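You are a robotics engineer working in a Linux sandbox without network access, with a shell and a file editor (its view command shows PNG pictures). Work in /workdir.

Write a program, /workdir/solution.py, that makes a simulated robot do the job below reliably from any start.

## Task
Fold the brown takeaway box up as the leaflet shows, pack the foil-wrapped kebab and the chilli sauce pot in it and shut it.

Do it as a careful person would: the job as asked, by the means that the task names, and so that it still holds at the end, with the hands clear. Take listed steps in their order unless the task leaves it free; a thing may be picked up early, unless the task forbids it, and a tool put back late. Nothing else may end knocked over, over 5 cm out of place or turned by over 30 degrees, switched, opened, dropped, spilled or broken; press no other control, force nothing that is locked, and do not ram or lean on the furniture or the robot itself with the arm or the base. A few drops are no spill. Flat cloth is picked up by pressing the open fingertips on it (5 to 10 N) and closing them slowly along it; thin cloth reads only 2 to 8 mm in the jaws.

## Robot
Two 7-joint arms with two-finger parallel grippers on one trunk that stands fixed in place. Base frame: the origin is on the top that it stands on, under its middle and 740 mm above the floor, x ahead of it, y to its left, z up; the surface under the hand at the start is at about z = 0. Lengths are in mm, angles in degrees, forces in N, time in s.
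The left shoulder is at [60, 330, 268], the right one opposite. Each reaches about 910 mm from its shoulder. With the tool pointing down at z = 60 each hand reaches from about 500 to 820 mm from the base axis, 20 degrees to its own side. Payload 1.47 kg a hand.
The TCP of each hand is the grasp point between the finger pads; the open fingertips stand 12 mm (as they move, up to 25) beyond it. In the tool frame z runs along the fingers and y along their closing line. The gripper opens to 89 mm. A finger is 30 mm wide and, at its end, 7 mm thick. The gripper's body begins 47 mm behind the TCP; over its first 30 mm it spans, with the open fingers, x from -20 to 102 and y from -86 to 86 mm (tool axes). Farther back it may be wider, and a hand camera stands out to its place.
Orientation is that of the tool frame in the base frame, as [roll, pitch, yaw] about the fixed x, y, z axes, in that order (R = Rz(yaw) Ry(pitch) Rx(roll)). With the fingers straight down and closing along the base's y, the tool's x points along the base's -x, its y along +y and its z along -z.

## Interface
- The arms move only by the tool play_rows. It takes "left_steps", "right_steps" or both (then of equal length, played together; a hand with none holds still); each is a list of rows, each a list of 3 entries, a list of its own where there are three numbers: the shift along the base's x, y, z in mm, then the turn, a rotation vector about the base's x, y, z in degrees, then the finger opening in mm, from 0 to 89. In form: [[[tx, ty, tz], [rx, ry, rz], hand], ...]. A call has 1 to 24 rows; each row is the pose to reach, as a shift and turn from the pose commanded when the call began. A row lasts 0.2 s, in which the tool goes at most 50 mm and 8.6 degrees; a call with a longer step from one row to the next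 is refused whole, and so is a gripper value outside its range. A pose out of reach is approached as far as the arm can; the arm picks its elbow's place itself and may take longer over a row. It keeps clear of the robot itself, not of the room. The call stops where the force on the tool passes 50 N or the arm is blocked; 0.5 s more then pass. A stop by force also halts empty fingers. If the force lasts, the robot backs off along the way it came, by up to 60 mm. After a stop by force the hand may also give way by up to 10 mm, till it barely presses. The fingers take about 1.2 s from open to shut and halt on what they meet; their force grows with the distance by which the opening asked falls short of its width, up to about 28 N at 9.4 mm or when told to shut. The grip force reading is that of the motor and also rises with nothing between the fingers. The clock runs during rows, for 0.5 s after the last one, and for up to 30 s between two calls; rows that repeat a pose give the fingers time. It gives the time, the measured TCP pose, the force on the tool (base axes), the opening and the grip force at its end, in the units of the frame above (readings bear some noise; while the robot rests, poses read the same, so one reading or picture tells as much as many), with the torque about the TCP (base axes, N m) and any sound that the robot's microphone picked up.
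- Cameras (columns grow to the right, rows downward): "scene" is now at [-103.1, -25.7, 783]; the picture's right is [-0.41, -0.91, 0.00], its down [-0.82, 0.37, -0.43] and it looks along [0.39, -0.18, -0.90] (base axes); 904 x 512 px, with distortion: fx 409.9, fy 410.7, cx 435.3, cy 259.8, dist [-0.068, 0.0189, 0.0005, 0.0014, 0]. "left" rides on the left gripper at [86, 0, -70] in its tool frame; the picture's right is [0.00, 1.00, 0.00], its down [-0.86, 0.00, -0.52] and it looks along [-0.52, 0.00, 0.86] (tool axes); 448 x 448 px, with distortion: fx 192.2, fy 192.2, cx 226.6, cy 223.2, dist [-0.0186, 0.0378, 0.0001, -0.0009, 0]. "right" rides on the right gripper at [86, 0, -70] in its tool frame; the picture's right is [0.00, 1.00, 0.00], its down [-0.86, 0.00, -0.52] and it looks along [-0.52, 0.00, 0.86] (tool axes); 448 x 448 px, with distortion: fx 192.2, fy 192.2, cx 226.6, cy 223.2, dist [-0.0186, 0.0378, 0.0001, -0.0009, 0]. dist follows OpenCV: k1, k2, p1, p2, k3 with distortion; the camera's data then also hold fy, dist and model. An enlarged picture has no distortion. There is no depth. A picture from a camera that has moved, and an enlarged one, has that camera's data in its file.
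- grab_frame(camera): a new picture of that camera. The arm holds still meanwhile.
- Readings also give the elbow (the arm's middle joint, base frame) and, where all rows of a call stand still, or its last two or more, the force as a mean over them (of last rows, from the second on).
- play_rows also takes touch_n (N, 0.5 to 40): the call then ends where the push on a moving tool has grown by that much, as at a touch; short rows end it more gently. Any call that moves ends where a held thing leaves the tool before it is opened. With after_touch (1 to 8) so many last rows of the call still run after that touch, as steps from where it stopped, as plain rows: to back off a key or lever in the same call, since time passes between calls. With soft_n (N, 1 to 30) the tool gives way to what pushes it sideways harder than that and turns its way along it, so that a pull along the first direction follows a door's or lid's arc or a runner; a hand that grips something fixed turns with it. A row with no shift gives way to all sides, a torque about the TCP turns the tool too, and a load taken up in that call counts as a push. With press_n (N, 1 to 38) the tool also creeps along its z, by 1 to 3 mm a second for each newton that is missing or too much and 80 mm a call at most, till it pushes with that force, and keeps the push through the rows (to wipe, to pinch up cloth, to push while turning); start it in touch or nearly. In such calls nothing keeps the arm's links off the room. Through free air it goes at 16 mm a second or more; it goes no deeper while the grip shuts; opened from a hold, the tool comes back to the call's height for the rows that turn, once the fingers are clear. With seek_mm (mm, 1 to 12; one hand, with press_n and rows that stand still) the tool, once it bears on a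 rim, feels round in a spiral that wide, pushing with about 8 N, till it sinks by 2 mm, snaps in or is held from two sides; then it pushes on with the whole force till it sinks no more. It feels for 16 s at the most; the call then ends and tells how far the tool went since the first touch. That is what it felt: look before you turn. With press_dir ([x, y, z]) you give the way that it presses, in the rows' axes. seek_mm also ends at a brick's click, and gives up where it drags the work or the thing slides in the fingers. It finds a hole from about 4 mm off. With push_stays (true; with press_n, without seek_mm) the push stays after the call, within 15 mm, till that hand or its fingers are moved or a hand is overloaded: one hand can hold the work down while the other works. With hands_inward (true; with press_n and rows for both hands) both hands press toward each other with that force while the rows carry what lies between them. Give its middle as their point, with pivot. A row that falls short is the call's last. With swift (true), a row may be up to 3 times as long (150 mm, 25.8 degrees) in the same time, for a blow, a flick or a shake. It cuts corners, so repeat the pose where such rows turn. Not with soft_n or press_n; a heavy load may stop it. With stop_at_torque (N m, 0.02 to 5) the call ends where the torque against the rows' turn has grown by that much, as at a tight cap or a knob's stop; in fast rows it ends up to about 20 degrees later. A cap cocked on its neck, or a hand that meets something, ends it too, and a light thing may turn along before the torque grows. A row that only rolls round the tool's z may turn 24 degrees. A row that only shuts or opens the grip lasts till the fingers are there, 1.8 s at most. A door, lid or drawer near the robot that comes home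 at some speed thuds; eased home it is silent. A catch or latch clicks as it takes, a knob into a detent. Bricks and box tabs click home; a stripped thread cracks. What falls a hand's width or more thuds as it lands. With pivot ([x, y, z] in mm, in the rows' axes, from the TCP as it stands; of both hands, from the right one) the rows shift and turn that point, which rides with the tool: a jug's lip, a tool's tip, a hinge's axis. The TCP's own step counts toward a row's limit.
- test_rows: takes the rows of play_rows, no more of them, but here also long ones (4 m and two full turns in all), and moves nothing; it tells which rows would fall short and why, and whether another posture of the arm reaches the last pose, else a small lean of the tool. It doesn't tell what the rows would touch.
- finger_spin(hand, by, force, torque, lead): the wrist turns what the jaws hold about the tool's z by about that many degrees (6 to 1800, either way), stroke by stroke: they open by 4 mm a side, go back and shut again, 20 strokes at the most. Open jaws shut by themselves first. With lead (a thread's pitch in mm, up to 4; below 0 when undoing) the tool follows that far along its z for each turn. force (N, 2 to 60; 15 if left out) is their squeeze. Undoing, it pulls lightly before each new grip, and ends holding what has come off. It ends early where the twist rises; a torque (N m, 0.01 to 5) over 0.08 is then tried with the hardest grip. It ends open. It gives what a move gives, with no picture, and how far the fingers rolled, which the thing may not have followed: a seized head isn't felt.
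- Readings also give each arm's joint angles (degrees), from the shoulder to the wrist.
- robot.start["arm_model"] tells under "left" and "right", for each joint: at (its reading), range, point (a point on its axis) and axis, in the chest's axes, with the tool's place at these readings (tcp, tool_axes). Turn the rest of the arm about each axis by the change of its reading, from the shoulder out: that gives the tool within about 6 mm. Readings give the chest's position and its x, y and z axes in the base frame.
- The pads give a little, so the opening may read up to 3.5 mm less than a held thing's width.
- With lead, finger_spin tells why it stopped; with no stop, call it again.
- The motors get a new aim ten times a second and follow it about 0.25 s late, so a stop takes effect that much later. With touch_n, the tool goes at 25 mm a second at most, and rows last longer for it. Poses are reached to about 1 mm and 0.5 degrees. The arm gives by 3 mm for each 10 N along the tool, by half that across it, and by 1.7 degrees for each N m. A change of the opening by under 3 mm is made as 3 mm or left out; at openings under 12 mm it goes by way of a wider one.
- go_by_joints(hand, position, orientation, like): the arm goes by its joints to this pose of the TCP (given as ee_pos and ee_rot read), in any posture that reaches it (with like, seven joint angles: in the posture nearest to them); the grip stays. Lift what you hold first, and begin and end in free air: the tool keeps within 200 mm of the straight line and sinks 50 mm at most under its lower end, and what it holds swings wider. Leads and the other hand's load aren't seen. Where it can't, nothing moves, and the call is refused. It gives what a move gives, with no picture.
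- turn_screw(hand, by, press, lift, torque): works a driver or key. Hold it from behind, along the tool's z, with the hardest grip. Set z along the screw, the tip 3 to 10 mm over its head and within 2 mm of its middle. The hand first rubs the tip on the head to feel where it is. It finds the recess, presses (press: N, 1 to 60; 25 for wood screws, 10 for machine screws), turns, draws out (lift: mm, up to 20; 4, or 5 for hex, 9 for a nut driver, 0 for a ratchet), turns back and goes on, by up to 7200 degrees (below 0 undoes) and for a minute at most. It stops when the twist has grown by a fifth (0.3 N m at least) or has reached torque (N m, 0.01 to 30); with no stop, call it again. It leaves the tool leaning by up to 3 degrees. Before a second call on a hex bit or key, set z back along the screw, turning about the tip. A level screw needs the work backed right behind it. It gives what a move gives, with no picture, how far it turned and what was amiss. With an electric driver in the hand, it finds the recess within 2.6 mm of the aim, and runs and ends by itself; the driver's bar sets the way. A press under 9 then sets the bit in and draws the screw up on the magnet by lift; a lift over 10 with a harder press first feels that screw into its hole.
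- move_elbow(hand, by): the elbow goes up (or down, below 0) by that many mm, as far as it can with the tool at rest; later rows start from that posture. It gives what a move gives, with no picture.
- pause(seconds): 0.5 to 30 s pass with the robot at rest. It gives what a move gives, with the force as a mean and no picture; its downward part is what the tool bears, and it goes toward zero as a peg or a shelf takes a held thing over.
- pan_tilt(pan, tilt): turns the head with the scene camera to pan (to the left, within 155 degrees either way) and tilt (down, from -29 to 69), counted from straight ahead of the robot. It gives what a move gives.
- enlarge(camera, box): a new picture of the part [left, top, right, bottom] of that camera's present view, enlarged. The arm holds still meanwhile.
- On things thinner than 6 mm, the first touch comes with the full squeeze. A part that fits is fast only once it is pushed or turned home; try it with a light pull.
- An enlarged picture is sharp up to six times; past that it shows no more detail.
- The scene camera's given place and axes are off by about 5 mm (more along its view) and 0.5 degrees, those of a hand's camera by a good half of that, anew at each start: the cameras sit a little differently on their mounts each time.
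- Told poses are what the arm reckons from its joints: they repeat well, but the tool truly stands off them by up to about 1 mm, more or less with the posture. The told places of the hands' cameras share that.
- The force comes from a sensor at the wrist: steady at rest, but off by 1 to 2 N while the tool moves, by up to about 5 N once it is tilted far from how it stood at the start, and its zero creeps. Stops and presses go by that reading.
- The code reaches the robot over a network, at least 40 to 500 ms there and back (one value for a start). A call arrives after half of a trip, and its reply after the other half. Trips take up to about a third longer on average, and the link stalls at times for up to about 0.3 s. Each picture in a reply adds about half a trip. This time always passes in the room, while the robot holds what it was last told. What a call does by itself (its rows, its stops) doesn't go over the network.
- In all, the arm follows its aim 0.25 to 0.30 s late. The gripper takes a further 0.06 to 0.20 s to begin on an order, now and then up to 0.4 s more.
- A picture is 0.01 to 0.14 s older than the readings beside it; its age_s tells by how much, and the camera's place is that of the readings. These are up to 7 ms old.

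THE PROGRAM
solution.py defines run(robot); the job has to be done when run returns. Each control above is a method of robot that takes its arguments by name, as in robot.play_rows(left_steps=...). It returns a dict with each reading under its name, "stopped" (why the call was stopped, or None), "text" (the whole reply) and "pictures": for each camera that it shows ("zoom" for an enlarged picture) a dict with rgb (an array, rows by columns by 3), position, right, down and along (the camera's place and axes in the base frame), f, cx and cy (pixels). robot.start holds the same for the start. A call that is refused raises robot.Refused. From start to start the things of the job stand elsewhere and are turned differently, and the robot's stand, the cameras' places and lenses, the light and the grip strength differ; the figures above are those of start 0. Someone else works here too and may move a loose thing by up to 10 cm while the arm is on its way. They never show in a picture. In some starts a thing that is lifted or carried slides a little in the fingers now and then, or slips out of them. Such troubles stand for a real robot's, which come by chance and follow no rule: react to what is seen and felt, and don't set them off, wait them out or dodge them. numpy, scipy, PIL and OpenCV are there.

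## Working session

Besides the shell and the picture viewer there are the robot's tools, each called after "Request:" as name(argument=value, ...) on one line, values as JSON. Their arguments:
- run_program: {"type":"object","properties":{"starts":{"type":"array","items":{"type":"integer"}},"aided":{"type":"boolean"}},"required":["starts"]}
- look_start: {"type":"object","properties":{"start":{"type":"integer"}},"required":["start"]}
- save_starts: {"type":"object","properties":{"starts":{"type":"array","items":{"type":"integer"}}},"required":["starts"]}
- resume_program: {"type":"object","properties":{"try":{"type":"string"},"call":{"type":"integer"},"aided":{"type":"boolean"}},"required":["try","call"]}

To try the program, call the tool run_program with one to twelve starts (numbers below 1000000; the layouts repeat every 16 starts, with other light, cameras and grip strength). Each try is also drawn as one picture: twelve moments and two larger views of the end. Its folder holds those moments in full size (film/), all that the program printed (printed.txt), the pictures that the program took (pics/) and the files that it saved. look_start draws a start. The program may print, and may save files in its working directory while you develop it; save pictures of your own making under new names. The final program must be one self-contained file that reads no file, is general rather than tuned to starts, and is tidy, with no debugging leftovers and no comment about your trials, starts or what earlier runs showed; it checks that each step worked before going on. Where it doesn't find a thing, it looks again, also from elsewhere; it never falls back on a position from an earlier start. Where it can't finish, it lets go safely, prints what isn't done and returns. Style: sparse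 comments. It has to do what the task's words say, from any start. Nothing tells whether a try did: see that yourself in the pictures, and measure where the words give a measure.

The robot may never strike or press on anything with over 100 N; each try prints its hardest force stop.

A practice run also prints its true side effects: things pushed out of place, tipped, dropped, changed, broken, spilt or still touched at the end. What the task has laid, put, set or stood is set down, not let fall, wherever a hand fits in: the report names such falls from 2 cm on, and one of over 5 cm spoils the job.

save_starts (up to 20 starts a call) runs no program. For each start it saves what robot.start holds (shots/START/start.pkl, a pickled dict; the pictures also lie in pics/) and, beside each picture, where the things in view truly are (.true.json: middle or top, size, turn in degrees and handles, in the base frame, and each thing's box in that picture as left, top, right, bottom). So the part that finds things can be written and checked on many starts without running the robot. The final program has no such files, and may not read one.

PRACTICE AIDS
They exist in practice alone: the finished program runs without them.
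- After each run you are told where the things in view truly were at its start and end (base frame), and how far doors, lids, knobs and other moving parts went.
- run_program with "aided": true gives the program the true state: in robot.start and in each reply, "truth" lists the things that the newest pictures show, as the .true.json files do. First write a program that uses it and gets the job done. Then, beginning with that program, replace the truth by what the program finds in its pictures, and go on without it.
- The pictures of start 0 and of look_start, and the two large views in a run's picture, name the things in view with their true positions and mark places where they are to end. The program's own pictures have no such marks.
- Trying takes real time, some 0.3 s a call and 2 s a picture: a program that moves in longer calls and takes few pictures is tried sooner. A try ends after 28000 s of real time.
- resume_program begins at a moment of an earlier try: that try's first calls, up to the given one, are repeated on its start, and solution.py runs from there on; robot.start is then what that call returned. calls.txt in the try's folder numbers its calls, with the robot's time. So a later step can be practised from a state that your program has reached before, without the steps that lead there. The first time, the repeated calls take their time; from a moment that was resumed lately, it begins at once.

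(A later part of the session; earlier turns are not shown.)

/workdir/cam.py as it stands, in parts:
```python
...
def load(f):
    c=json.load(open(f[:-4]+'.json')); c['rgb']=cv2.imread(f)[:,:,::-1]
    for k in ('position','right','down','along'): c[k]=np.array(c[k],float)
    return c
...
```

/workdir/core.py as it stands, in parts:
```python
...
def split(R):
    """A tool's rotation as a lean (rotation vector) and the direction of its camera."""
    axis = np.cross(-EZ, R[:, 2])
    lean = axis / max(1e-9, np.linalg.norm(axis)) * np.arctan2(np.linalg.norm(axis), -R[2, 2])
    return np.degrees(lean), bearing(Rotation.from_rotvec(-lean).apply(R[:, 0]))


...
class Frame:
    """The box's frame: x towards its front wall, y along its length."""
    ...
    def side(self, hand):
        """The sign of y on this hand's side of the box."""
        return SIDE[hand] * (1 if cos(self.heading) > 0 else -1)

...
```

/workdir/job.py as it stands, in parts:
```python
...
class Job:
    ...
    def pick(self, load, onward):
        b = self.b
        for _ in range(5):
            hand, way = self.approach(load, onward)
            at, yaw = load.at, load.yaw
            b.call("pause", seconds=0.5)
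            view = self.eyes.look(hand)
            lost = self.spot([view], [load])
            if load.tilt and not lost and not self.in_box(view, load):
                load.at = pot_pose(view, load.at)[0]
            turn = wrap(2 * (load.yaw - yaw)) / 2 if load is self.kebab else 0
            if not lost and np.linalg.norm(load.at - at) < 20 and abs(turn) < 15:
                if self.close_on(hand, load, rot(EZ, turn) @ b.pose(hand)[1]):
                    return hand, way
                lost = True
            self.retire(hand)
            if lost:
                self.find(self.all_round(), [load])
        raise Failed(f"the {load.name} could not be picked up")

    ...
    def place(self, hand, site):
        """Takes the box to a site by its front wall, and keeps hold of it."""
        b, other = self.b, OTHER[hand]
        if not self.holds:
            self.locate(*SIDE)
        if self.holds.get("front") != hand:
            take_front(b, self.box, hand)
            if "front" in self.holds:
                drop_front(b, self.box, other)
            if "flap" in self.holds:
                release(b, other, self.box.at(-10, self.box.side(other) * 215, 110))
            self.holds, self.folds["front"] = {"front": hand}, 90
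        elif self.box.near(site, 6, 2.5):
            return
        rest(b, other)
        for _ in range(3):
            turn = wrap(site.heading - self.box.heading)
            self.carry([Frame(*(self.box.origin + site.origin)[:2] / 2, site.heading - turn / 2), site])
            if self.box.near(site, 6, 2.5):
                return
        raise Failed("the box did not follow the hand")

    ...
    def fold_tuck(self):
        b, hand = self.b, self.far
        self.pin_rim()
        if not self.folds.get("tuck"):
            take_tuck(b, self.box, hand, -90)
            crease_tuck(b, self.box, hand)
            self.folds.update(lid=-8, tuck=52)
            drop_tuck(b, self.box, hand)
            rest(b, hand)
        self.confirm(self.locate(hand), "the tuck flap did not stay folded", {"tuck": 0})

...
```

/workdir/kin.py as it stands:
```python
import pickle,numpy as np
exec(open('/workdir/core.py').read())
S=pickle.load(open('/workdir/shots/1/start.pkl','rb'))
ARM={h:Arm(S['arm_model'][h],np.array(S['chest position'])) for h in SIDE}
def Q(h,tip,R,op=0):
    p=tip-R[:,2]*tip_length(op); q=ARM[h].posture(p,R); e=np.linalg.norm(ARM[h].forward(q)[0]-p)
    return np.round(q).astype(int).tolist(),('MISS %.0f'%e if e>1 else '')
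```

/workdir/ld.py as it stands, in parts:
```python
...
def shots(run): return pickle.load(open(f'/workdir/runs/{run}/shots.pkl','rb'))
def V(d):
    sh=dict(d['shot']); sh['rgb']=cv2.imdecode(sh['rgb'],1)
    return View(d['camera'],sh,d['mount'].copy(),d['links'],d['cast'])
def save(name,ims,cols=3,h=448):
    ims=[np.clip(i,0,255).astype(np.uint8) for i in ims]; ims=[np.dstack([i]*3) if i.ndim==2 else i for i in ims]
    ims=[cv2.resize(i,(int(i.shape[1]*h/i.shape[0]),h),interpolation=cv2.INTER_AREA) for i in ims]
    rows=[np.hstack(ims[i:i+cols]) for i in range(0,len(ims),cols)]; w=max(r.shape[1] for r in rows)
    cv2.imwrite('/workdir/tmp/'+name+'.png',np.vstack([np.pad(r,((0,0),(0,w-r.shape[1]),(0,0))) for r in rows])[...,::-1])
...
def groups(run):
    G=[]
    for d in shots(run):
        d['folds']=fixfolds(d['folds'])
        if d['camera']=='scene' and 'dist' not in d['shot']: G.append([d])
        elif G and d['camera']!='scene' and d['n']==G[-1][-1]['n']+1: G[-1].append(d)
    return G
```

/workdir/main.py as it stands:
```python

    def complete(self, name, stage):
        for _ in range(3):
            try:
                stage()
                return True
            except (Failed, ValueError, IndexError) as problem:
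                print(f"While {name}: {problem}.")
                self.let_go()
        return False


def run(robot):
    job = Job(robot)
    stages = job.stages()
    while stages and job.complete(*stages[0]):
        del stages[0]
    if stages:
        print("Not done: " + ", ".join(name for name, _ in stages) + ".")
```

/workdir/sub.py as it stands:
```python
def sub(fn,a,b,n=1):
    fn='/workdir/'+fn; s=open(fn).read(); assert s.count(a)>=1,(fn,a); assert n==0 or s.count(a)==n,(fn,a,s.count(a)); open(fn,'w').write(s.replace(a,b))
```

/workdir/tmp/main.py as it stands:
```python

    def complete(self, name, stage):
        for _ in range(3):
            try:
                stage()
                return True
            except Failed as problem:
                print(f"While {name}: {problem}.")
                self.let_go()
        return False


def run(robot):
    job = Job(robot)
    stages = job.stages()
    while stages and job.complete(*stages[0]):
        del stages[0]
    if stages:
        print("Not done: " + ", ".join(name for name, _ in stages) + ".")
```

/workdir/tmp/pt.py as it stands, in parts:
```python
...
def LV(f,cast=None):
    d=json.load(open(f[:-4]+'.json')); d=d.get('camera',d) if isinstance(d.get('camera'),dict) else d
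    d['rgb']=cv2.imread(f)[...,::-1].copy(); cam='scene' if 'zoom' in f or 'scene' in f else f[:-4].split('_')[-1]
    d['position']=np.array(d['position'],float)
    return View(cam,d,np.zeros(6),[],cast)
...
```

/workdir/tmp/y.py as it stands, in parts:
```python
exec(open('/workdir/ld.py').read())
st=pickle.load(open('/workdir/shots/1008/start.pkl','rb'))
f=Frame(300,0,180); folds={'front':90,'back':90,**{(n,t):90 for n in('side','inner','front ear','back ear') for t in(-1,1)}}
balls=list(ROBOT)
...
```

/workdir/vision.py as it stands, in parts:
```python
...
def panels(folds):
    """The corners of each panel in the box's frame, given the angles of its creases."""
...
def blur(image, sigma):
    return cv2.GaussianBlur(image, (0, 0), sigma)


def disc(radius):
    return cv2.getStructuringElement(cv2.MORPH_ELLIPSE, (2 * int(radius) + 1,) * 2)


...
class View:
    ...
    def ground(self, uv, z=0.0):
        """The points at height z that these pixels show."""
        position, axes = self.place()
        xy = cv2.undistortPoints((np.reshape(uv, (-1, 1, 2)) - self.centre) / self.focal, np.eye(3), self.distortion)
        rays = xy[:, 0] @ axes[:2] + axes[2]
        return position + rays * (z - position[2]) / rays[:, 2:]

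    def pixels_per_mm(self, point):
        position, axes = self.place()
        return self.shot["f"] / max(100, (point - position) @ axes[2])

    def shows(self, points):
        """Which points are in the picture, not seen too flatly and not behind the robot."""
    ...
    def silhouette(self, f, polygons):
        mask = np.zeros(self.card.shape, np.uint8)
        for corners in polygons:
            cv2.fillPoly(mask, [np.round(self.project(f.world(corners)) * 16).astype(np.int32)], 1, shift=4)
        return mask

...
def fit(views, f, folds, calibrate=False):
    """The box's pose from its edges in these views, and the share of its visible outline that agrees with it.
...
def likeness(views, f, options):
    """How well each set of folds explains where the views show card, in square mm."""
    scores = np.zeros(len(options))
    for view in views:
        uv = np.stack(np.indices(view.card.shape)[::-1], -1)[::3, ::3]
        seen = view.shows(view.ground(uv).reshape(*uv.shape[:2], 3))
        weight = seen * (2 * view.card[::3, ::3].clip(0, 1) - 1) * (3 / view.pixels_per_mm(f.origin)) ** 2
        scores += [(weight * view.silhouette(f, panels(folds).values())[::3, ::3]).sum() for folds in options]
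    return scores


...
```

View /workdir/tmp/pp.png

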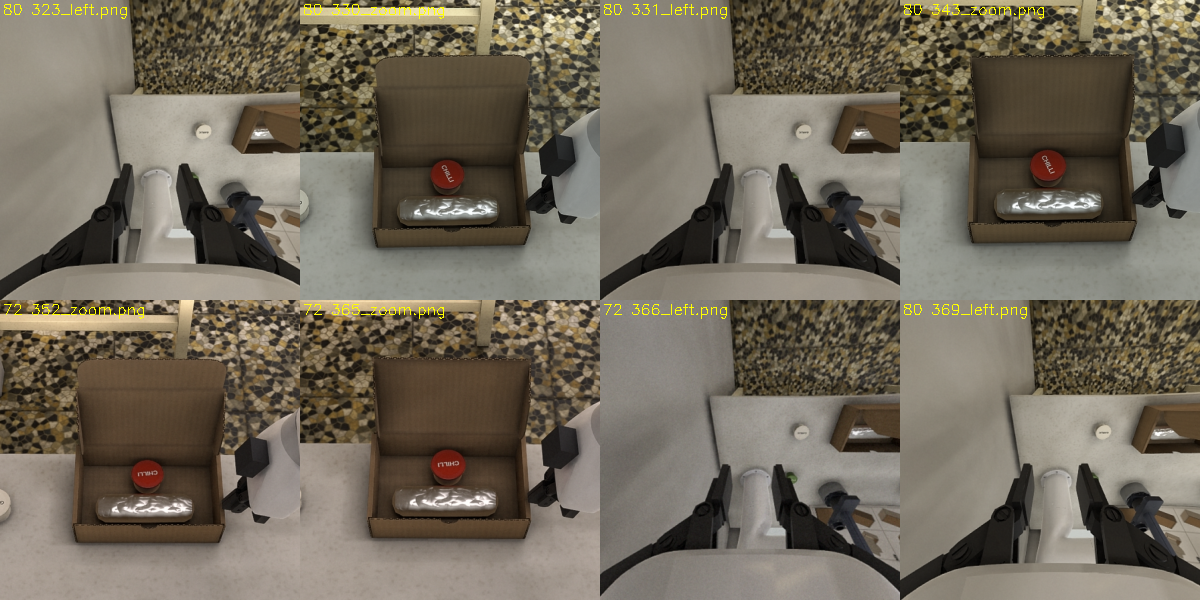

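```bash
cd /workdir && cat > tmp/cf.py <<'E'
__name__='x'
exec(open('/workdir/tmp/pt.py').read())
FULL={'front':90,'back':90,**{(n,t):90 for n in('side','inner','front ear','back ear') for t in(-1,1)},('wing',1):93,('wing',-1):93,'lid':-8,'tuck':52}
def rough(v):
    g=np.log(blur(v.rgb[...,1],0.7)+.03); s=float(np.clip(2.5*v.pixels_per_mm(np.array([300,0,60.])),1.5,6))
    return blur(np.abs(g-blur(g,s)),s)
ims=[]
for r,z,h,f in (('089_start80','343_zoom','344_left',Frame(298,-26,180)),('089_start72','365_zoom','366_left',Frame(299,-26,180))):
    P='runs/%s/pics/'%r; sc=LV(sorted(glob.glob(P+'*scene.png'))[1]); h0=LV(sorted(glob.glob(P+'*left.png'))[1])
    vs=[LV(P+z+'.png',sc.cast),LV(P+h+'.png',h0.cast)]
    f,sh=fit(vs,f,FULL); print(sh,[likeness([v],f,[FULL,{**FULL,'tuck':0}]).round()@[-1,1] for v in vs],sc.cast)
    for v in vs:
        c=np.s_[:,200:704] if v.camera=='scene' else np.s_[:,:]
        ims+=[v.card[c]*200,rough(v)[c]*1500]
save('pp',ims,4,280)
E
OMP_NUM_THREADS=1 python3 tmp/cf.py; grep -n "def shows" -A22 vision.py; grep -n "confirm(" job.py | cut -c1-150
```

```text
0.7506925207756233 [np.float64(762.0), np.float64(0.0)] [0.98516095 1.         0.94525504]
0.8656036446469249 [np.float64(-1065.0), np.float64(0.0)] [1.072117   1.         0.93972516]
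133:    def shows(self, points):
134-        """Which points are in the picture, not seen too flatly and not behind the robot."""
135-        position, uv = self.place()[0], self.project(points)
136-        rays = points - position
137-        seen = (sample(self.clear, uv) > 0) & (np.hypot(rays[..., 0], rays[..., 1]) < -1.5 * rays[..., 2])
138-        rays /= np.linalg.norm(rays, axis=-1, keepdims=True)
139-        for centre, radius in self.links:
140-            to = centre - position
141-            if np.linalg.norm(to) > 150:
142-                seen &= rays @ to < np.sqrt(to @ to - radius ** 2)
143-        return seen
144-
145-    def silhouette(self, f, polygons):
146-        mask = np.zeros(self.card.shape, np.uint8)
147-        for corners in polygons:
148-            cv2.fillPoly(mask, [np.round(self.project(f.world(corners)) * 16).astype(np.int32)], 1, shift=4)
149-        return mask
150-
151-    def outline(self, f, folds):
152-        """Points of the settled panels on the box's silhouette, and the outward normals there in the picture."""
153-        parts, sure, points, tangents = panels(folds), settled(folds), [], []
154-        for name in sure:
155-            for a, b in zip(parts[name], np.roll(parts[name], -1, 0)):
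210:    def confirm(self, views, problem, *faults):
527:        self.confirm(self.locate(self.near), "the back wall did not stay up", {"back": 0}, {"back": 45})
558:        self.confirm(self.locate(hand), "an ear did not stay folded", *faults)
581:        self.confirm(views, "the side wall sprang back", sprung)
675:        self.confirm(self.locate(hand), "the wing did not stay folded", {wing: 0}, {wing: 50})
697:        self.confirm(self.locate(hand), "the tuck flap did not stay folded", {"tuck": 0})
708:        self.confirm(views, "the lid sprang open", {"lid": 50, "tuck": 43}, {"lid": 70, "tuck": 60})
```

View /workdir/tmp/pp.png

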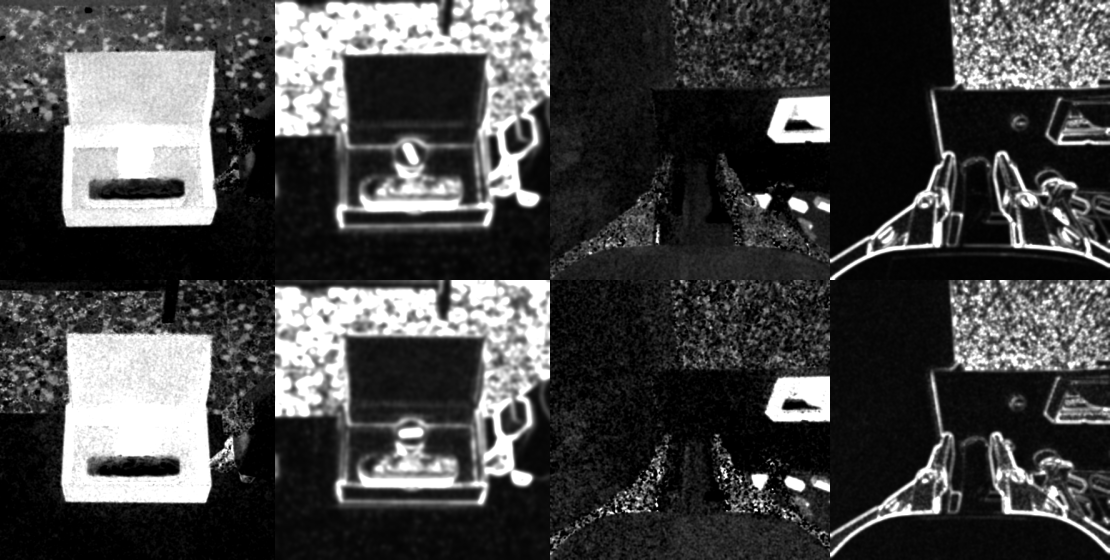

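```bash
cd /workdir && cat > tmp/cf2.py <<'E'
__name__='x'
exec(open('/workdir/tmp/pt.py').read())
import collections
def lk(views,f,options):
    out=np.zeros((3,len(options)))
    for view in views:
        uv = np.stack(np.indices(view.card.shape)[::-1], -1)[::3, ::3]
        seen = view.shows(view.ground(uv).reshape(*uv.shape[:2], 3)); c=view.card[::3,::3]
        sil=[view.silhouette(f, panels(folds).values())[::3, ::3]>0 for folds in options]
        level=np.median(c[sil[0]&seen]) if (sil[0]&seen).sum()>20 else 1
        for i,w in enumerate((2*c.clip(0,1)-1,np.clip(4*c-3,-1,1),np.clip(4*(c/level-.7),-1,1))):
            w=seen*w*(3 / view.pixels_per_mm(f.origin)) ** 2; out[i]+=[(w*s).sum() for s in sil]
    return out
R=collections.defaultdict(list)
def add(name,run,vs,f,fo,faults):
    s=lk(vs,f,[fo]+[{**fo,**x} for x in faults]); R[name].append((s[:,1:].max(1)-s[:,0],run))
FULL={'front':90,'back':90,**{(n,t):90 for n in('side','inner','front ear','back ear') for t in(-1,1)},('wing',1):93,('wing',-1):93}
for P in sorted(glob.glob('runs/07[24]_*/pics/')+glob.glob('runs/089_*/pics/')):
    run=P[5:-6]
    if run=='074_start49': continue
    fs=sorted(glob.glob(P+'*.png')); cs={c:LV([x for x in fs if c in x[-10:]][1]).cast for c in('scene','left','right')}
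    Z=[i for i,x in enumerate(fs) if 'zoom' in x]
    if run=='089_start80': Z=Z[:-4]+[None]
    def VS(i):
        vs=[LV(fs[i],cs['scene'])]
        while i+1<len(fs) and fs[i+1][-8:-4] in('left','ight'): i+=1; vs.append(LV(fs[i],cs['left' if 'left' in fs[i][-9:] else 'right']))
        return vs
    f=None
    def F(vs,fo):
        global f
        if f is None:
            g=[fit(vs,Frame(x,y,180),fo) for x,y in((298,0),(298,-26),(282,0))]; f=max(g,key=lambda t:t[1])[0]
        f=fit(vs,f,fo)[0]; return f
    T={**FULL,'lid':-8,'tuck':52}
    vs=VS(Z[-3]); add('tuck FAULT',run,vs,F(vs,FULL),T,[{'tuck':0}])
    vs=VS(Z[-2]); add('tuck',run,vs,F(vs,T),T,[{'tuck':0}])
    if Z[-1]: S={**FULL,'lid':90,'tuck':90}; vs=VS(Z[-1]); add('lid',run,vs,F(vs,S),S,[{"lid": 50, "tuck": 43}, {"lid": 70, "tuck": 60}])
    vs=VS(Z[-5]); F(vs,FULL)
    for t in(-1,1): add('wing',run,vs,f,FULL,[{('wing',t):0},{('wing',t):50}])
    vs=VS(Z[-7]); O={**FULL,('wing',1):0,('wing',-1):0}; F(vs,O)
    for t in(-1,1): add('wing FAULT',run,vs[:1],f,{**O,('wing',t):93},[{('wing',t):0},{('wing',t):50}])
for k,v in R.items():
    a=np.array([x[0] for x in v]); print(k,len(a))
    for i in range(3): s=np.sort(a[:,i]).round().astype(int); print('   ',s[:4],int(np.median(s)),s[-4:],v[a[:,i].argmin() if 'FAULT' in k else a[:,i].argmax()][1])
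E
time OMP_NUM_THREADS=1 python3 tmp/cf2.py; python3 - <<'E'
import pickle
d=pickle.load(open('/workdir/runs/071_start32/shots.pkl','rb')); print(len(d),{k:type(v).__name__ for k,v in d[-1].items()})
E
```

```text
tuck FAULT 17
    [2849 3206 3508 3861] 4890 [5582 5662 5749 6058] 072_start56
    [1037 1836 2417 2440] 3492 [4300 4411 4704 4708] 072_start62
    [-851  100  385  424] 1068 [2352 2522 2742 2868] 072_start62
tuck 17
    [-2588 -2539 -1374 -1292] -654 [ 649  763  854 2331] 074_start63
    [-4812 -4646 -4139 -3892] -2753 [-1369 -1360  -648   786] 074_start63
    [-5373 -5096 -4598 -4553] -3310 [-2071 -1847 -1247   320] 074_start63
lid 16
    [-10754 -10371 -10343  -9969] -9673 [-9158 -9157 -8910 -7315] 074_start60
    [-11372 -11271 -11271 -11202] -10619 [-10227 -10001  -9849  -7959] 074_start60
    [-11520 -11385 -11384 -11295] -10736 [-10375 -10127  -9849  -8481] 074_start60
wing 34
    [-1354 -1345 -1322 -1191] -805 [-427 -390 -258 -257] 089_start80
    [-2258 -2186 -2044 -2035] -1388 [-745 -738 -736 -682] 074_start50
    [-2267 -2192 -2120 -2072] -1412 [-783 -774 -751 -697] 074_start50
wing FAULT 34
    [ 804 1701 1940 1974] 2743 [2927 2983 3016 3096] 074_start63
    [ 349 1441 1583 1700] 2657 [2847 2931 2941 3095] 074_start63
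    [ 120 1290 1294 1531] 2250 [2755 2763 2882 2930] 074_start63
76 {'n': 'int', 'stage': 'int', 'camera': 'str', 'shot': 'dict', 'mount': 'ndarray', 'links': 'list', 'cast': 'ndarray', 'folds': 'dict', 'guess': 'tuple', 'box': 'tuple', 'truth': 'dict', 'hands': 'dict', 'holds': 'dict'}
real	0m36.849s
user	0m31.003s
sys	0m0.507s
```

```bash
cd /workdir && python3 - <<'E'
s=open('tmp/cf2.py').read()
s=s.replace("np.clip(4*(c/level-.7),-1,1))","np.clip(4*c-3,-1,1)-np.clip(20*rough(view)[::3,::3]-2,0,1)*(np.clip(4*c-3,-1,1)+1)*(c<1))")
s=s.replace("def lk(","""def rough(v):
    g=np.log(blur(v.rgb[...,1],0.7)+.03); s=float(np.clip(2.5*v.pixels_per_mm(np.array([300,0,60.])),1.5,6))
    return blur(np.abs(g-blur(g,s)),s)
IM=[]
def lk(""")
s=s.replace("    if Z[-1]:","""    if run in('074_start63','072_start62'):
        v=vs[0]; e=v.silhouette(f,panels(T).values()); im=v.rgb*230; im[cv2.morphologyEx(e,cv2.MORPH_GRADIENT,disc(1))>0]=(0,255,0); IM+=[im[:,200:704],v.card[:,200:704]*200]; print(run,f.origin,f.heading,v.cast)
    if Z[-1]:""")
s+="save('pp',IM,4,280)\n"
open('tmp/cf2.py','w').write(s)
E
OMP_NUM_THREADS=1 python3 tmp/cf2.py | awk 'NR<=2 || (NR-2)%4!=2'
```

```text
072_start62 [300.22502359  -6.69243857   0.        ] 179.56177835110893 [1.046011  1.        0.9406132]
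074_start63 [283.33043091  -2.13275476   0.        ] 179.7782893832388 [0.9934571 1.        0.9981715]
tuck FAULT 17
    [1037 1836 2417 2440] 3492 [4300 4411 4704 4708] 072_start62
    [ 543 1664 2013 2233] 3023 [3864 4078 4306 4460] 072_start62
tuck 17
    [-4812 -4646 -4139 -3892] -2753 [-1369 -1360  -648   786] 074_start63
    [-5408 -5134 -4911 -4351] -3212 [-1766 -1700 -1189   350] 074_start63
lid 16
    [-11372 -11271 -11271 -11202] -10619 [-10227 -10001  -9849  -7959] 074_start60
    [-11417 -11279 -11271 -11255] -10688 [-10227 -10011  -9849  -8255] 074_start60
wing 34
    [-2258 -2186 -2044 -2035] -1388 [-745 -738 -736 -682] 074_start50
    [-2262 -2198 -2170 -2144] -1432 [-781 -780 -779 -696] 074_start50
wing FAULT 34
    [ 349 1441 1583 1700] 2657 [2847 2931 2941 3095] 074_start63
    [ 294 1436 1558 1695] 2600 [2845 2854 2926 3080] 074_start63
```

View /workdir/tmp/pp.png

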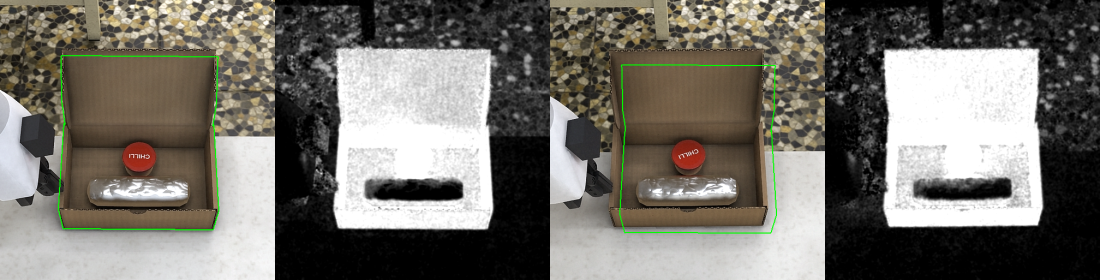

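```bash
cd /workdir && python3 - <<'E'
s=open('tmp/cf2.py').read(); i=s.index('def rough'); k=s.index('FULL=')
open('tmp/cf3.py','w').write("exec(open('/workdir/ld.py').read())\nimport collections\n"+s[i:k].replace("np.clip(4*c-3,-1,1)-np.clip(20*rough(view)[::3,::3]-2,0,1)*(np.clip(4*c-3,-1,1)+1)*(c<1))","np.clip(4*c-2.8,-1,1))")+'''
for p in sorted(glob.glob('runs/06[789]_*/shots.pkl')+glob.glob('runs/07[01]_*/shots.pkl')):
    run=p.split('/')[1]; G=groups(run)
    for g,nx in zip(G,G[1:]+[None]):
        d=g[0]; st=d['stage']; fo=d['folds']
        if nx and nx[0]['stage']==st or st not in(4,5,6,7,8,11,12,13,14): continue
        vs=[V(x) for x in g]; f=fit(vs,Frame(*d['box']),fo)[0]
        if st==4: add('back',run,vs,f,fo,[{'back':0},{'back':45}])
        if st in(5,6):
            t=f.side(g[-1]['camera']); add('ears',run,vs,f,fo,[{(n,t):a} for n in('front ear','back ear') for a in(-12,40)])
        if st in(7,8):
            t=f.side(g[-1]['camera']); add('side',run,vs,f,{**fo,('side',t):90,('inner',t):90,'back':90},[{('side',t):41,('inner',t):50,'back':82 if st==7 else 90}])
        if st in(11,12):
            t=f.side(g[-1]['camera']); add('wing',run,vs,f,fo,[{('wing',t):0},{('wing',t):50}])
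        if st==13:
            add('tuck52',run,vs,f,fo,[{'tuck':0}]); add('tuck43',run,vs,f,{**fo,'tuck':43},[{'tuck':0}])
for k,v in R.items():
    a=np.array([x[0] for x in v]); print(k,len(a))
    for i in range(3): s=np.sort(a[:,i]).round().astype(int); print('   ',int(np.median(s)),s[-4:],v[a[:,i].argmax()][1])
''')
E
time OMP_NUM_THREADS=1 python3 tmp/cf3.py
```

```text
back 21
    -35825 [-29957 -29234 -26050 -24590] 068_start31
    -47372 [-42365 -41459 -40301 -39756] 068_start27
    -47184 [-42280 -40663 -39957 -39553] 068_start27
ears 42
    0 [0 0 0 0] 067_start21
    0 [0 0 0 0] 067_start21
    0 [0 0 0 0] 067_start21
side 42
    -7866 [-3790 -3566 -3463 -2975] 068_start25
    -10983 [-5494 -5334 -5309 -4930] 068_start25
    -10815 [-5394 -5271 -5136 -4743] 068_start25
wing 42
    -825 [-548 -548 -404 -334] 068_start31
    -1387 [-760 -739 -682 -591] 068_start31
    -1358 [-751 -732 -681 -575] 068_start31
tuck52 21
    -1890 [-877 -809 -491 -377] 071_start46
    -3688 [-2602 -2428 -2186 -1972] 071_start46
    -3551 [-2413 -2299 -2057 -1839] 071_start46
tuck43 21
    -2649 [-1512 -1496 -1483 -1154] 071_start46
    -4567 [-3297 -3175 -3157 -2746] 071_start46
    -4408 [-3121 -3048 -3029 -2615] 071_start46
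real	0m40.416s
user	0m37.367s
sys	0m0.835s
```

```bash
cd /workdir && python3 - <<'E'
from sub import sub
sub('vision.py',"(2 * view.card[::3, ::3].clip(0, 1) - 1)","np.clip(4 * view.card[::3, ::3] - 3, -1, 1)")
sub('job.py',"lid=-8, tuck=52","lid=-8, tuck=43")
sub('main.py',"for _ in range(3):","for _ in range(5):")
E
./mk.py final && awk 'length>120{print FNR}' solution.py; diff tmp/final_089.py solution.py; cat chk.py | head -20; ./chk.py 089
```

```text
569c569
<         weight = seen * (2 * view.card[::3, ::3].clip(0, 1) - 1) * (3 / view.pixels_per_mm(f.origin)) ** 2
---
>         weight = seen * np.clip(4 * view.card[::3, ::3] - 3, -1, 1) * (3 / view.pixels_per_mm(f.origin)) ** 2
1736c1736
<             self.folds.update(lid=-8, tuck=52)
---
>             self.folds.update(lid=-8, tuck=43)
1755c1755
<         for _ in range(3):
---
>         for _ in range(5):
#!/usr/bin/env python3
# chk.py RUNNUMBER : contents before closing and the end, for every start of the run
import sys,glob,re,cv2,numpy as np
tiles=[]
for d in sorted(glob.glob('runs/%s_start*'%sys.argv[1]),key=lambda d:int(d.split('start')[1])):
    z=sorted(glob.glob(d+'/pics/*_zoom.png'),key=lambda p:int(re.findall(r'(\d+)_zoom',p)[0]))
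    col=[]
    for p in (z[-2],z[-1]):
        im=cv2.imread(p); h,w=im.shape[:2]; k=260/max(h,w); im=cv2.resize(im,None,fx=k,fy=k,interpolation=cv2.INTER_AREA)
        t=np.zeros((260,260,3),np.uint8); t[:im.shape[0],:im.shape[1]]=im[:260,:260]; col.append(t)
    t=np.vstack(col); cv2.putText(t,d.split('start')[1],(4,20),0,.7,(0,255,255),2); tiles.append(t)
while len(tiles)%6 and len(tiles)>6: tiles.append(tiles[0]*0)
cv2.imwrite('tmp/chk.png',np.vstack([np.hstack(tiles[i:i+6]) for i in range(0,len(tiles),6)]))
```

View /workdir/tmp/chk.png

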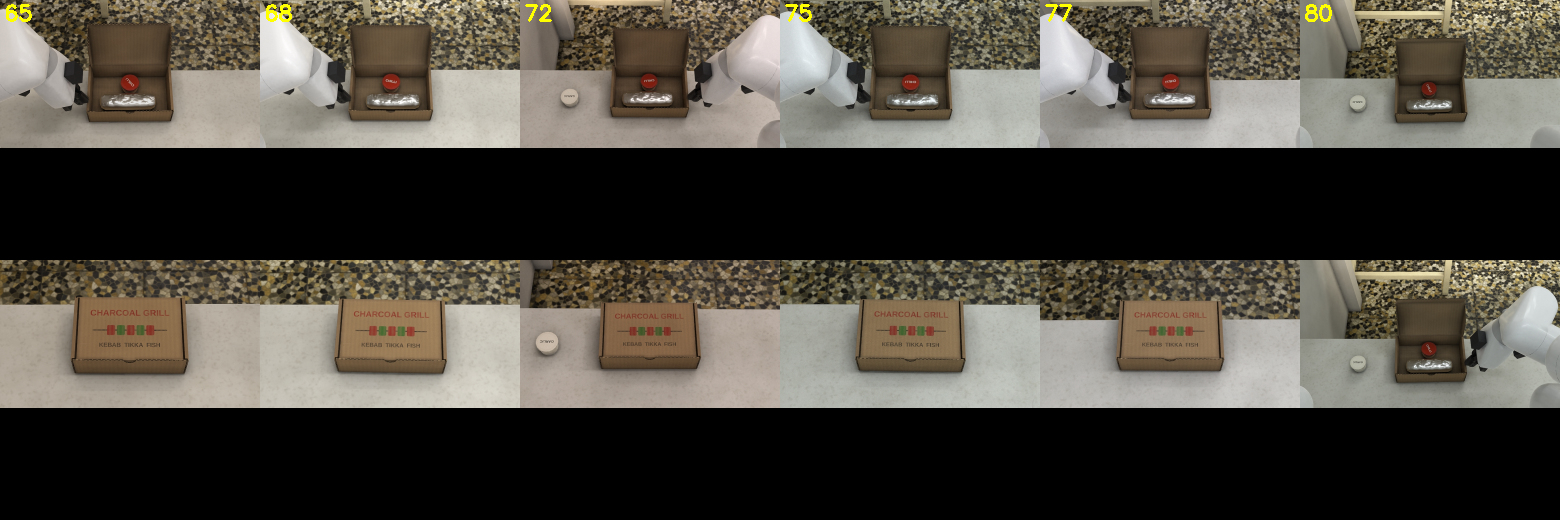

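```bash
cd /workdir && cp solution.py tmp/final_090.py && ./mk.py final && cmp solution.py tmp/final_090.py && python -m py_compile solution.py && wc -l solution.py && awk 'length>120' solution.py | wc -l && grep -n "open(\|truth\|imwrite\|pickle" solution.py | head; mkdir -p bak14 && cp core.py vision.py steps.py job.py main.py bak14/
```

```text
1771 solution.py
0
```

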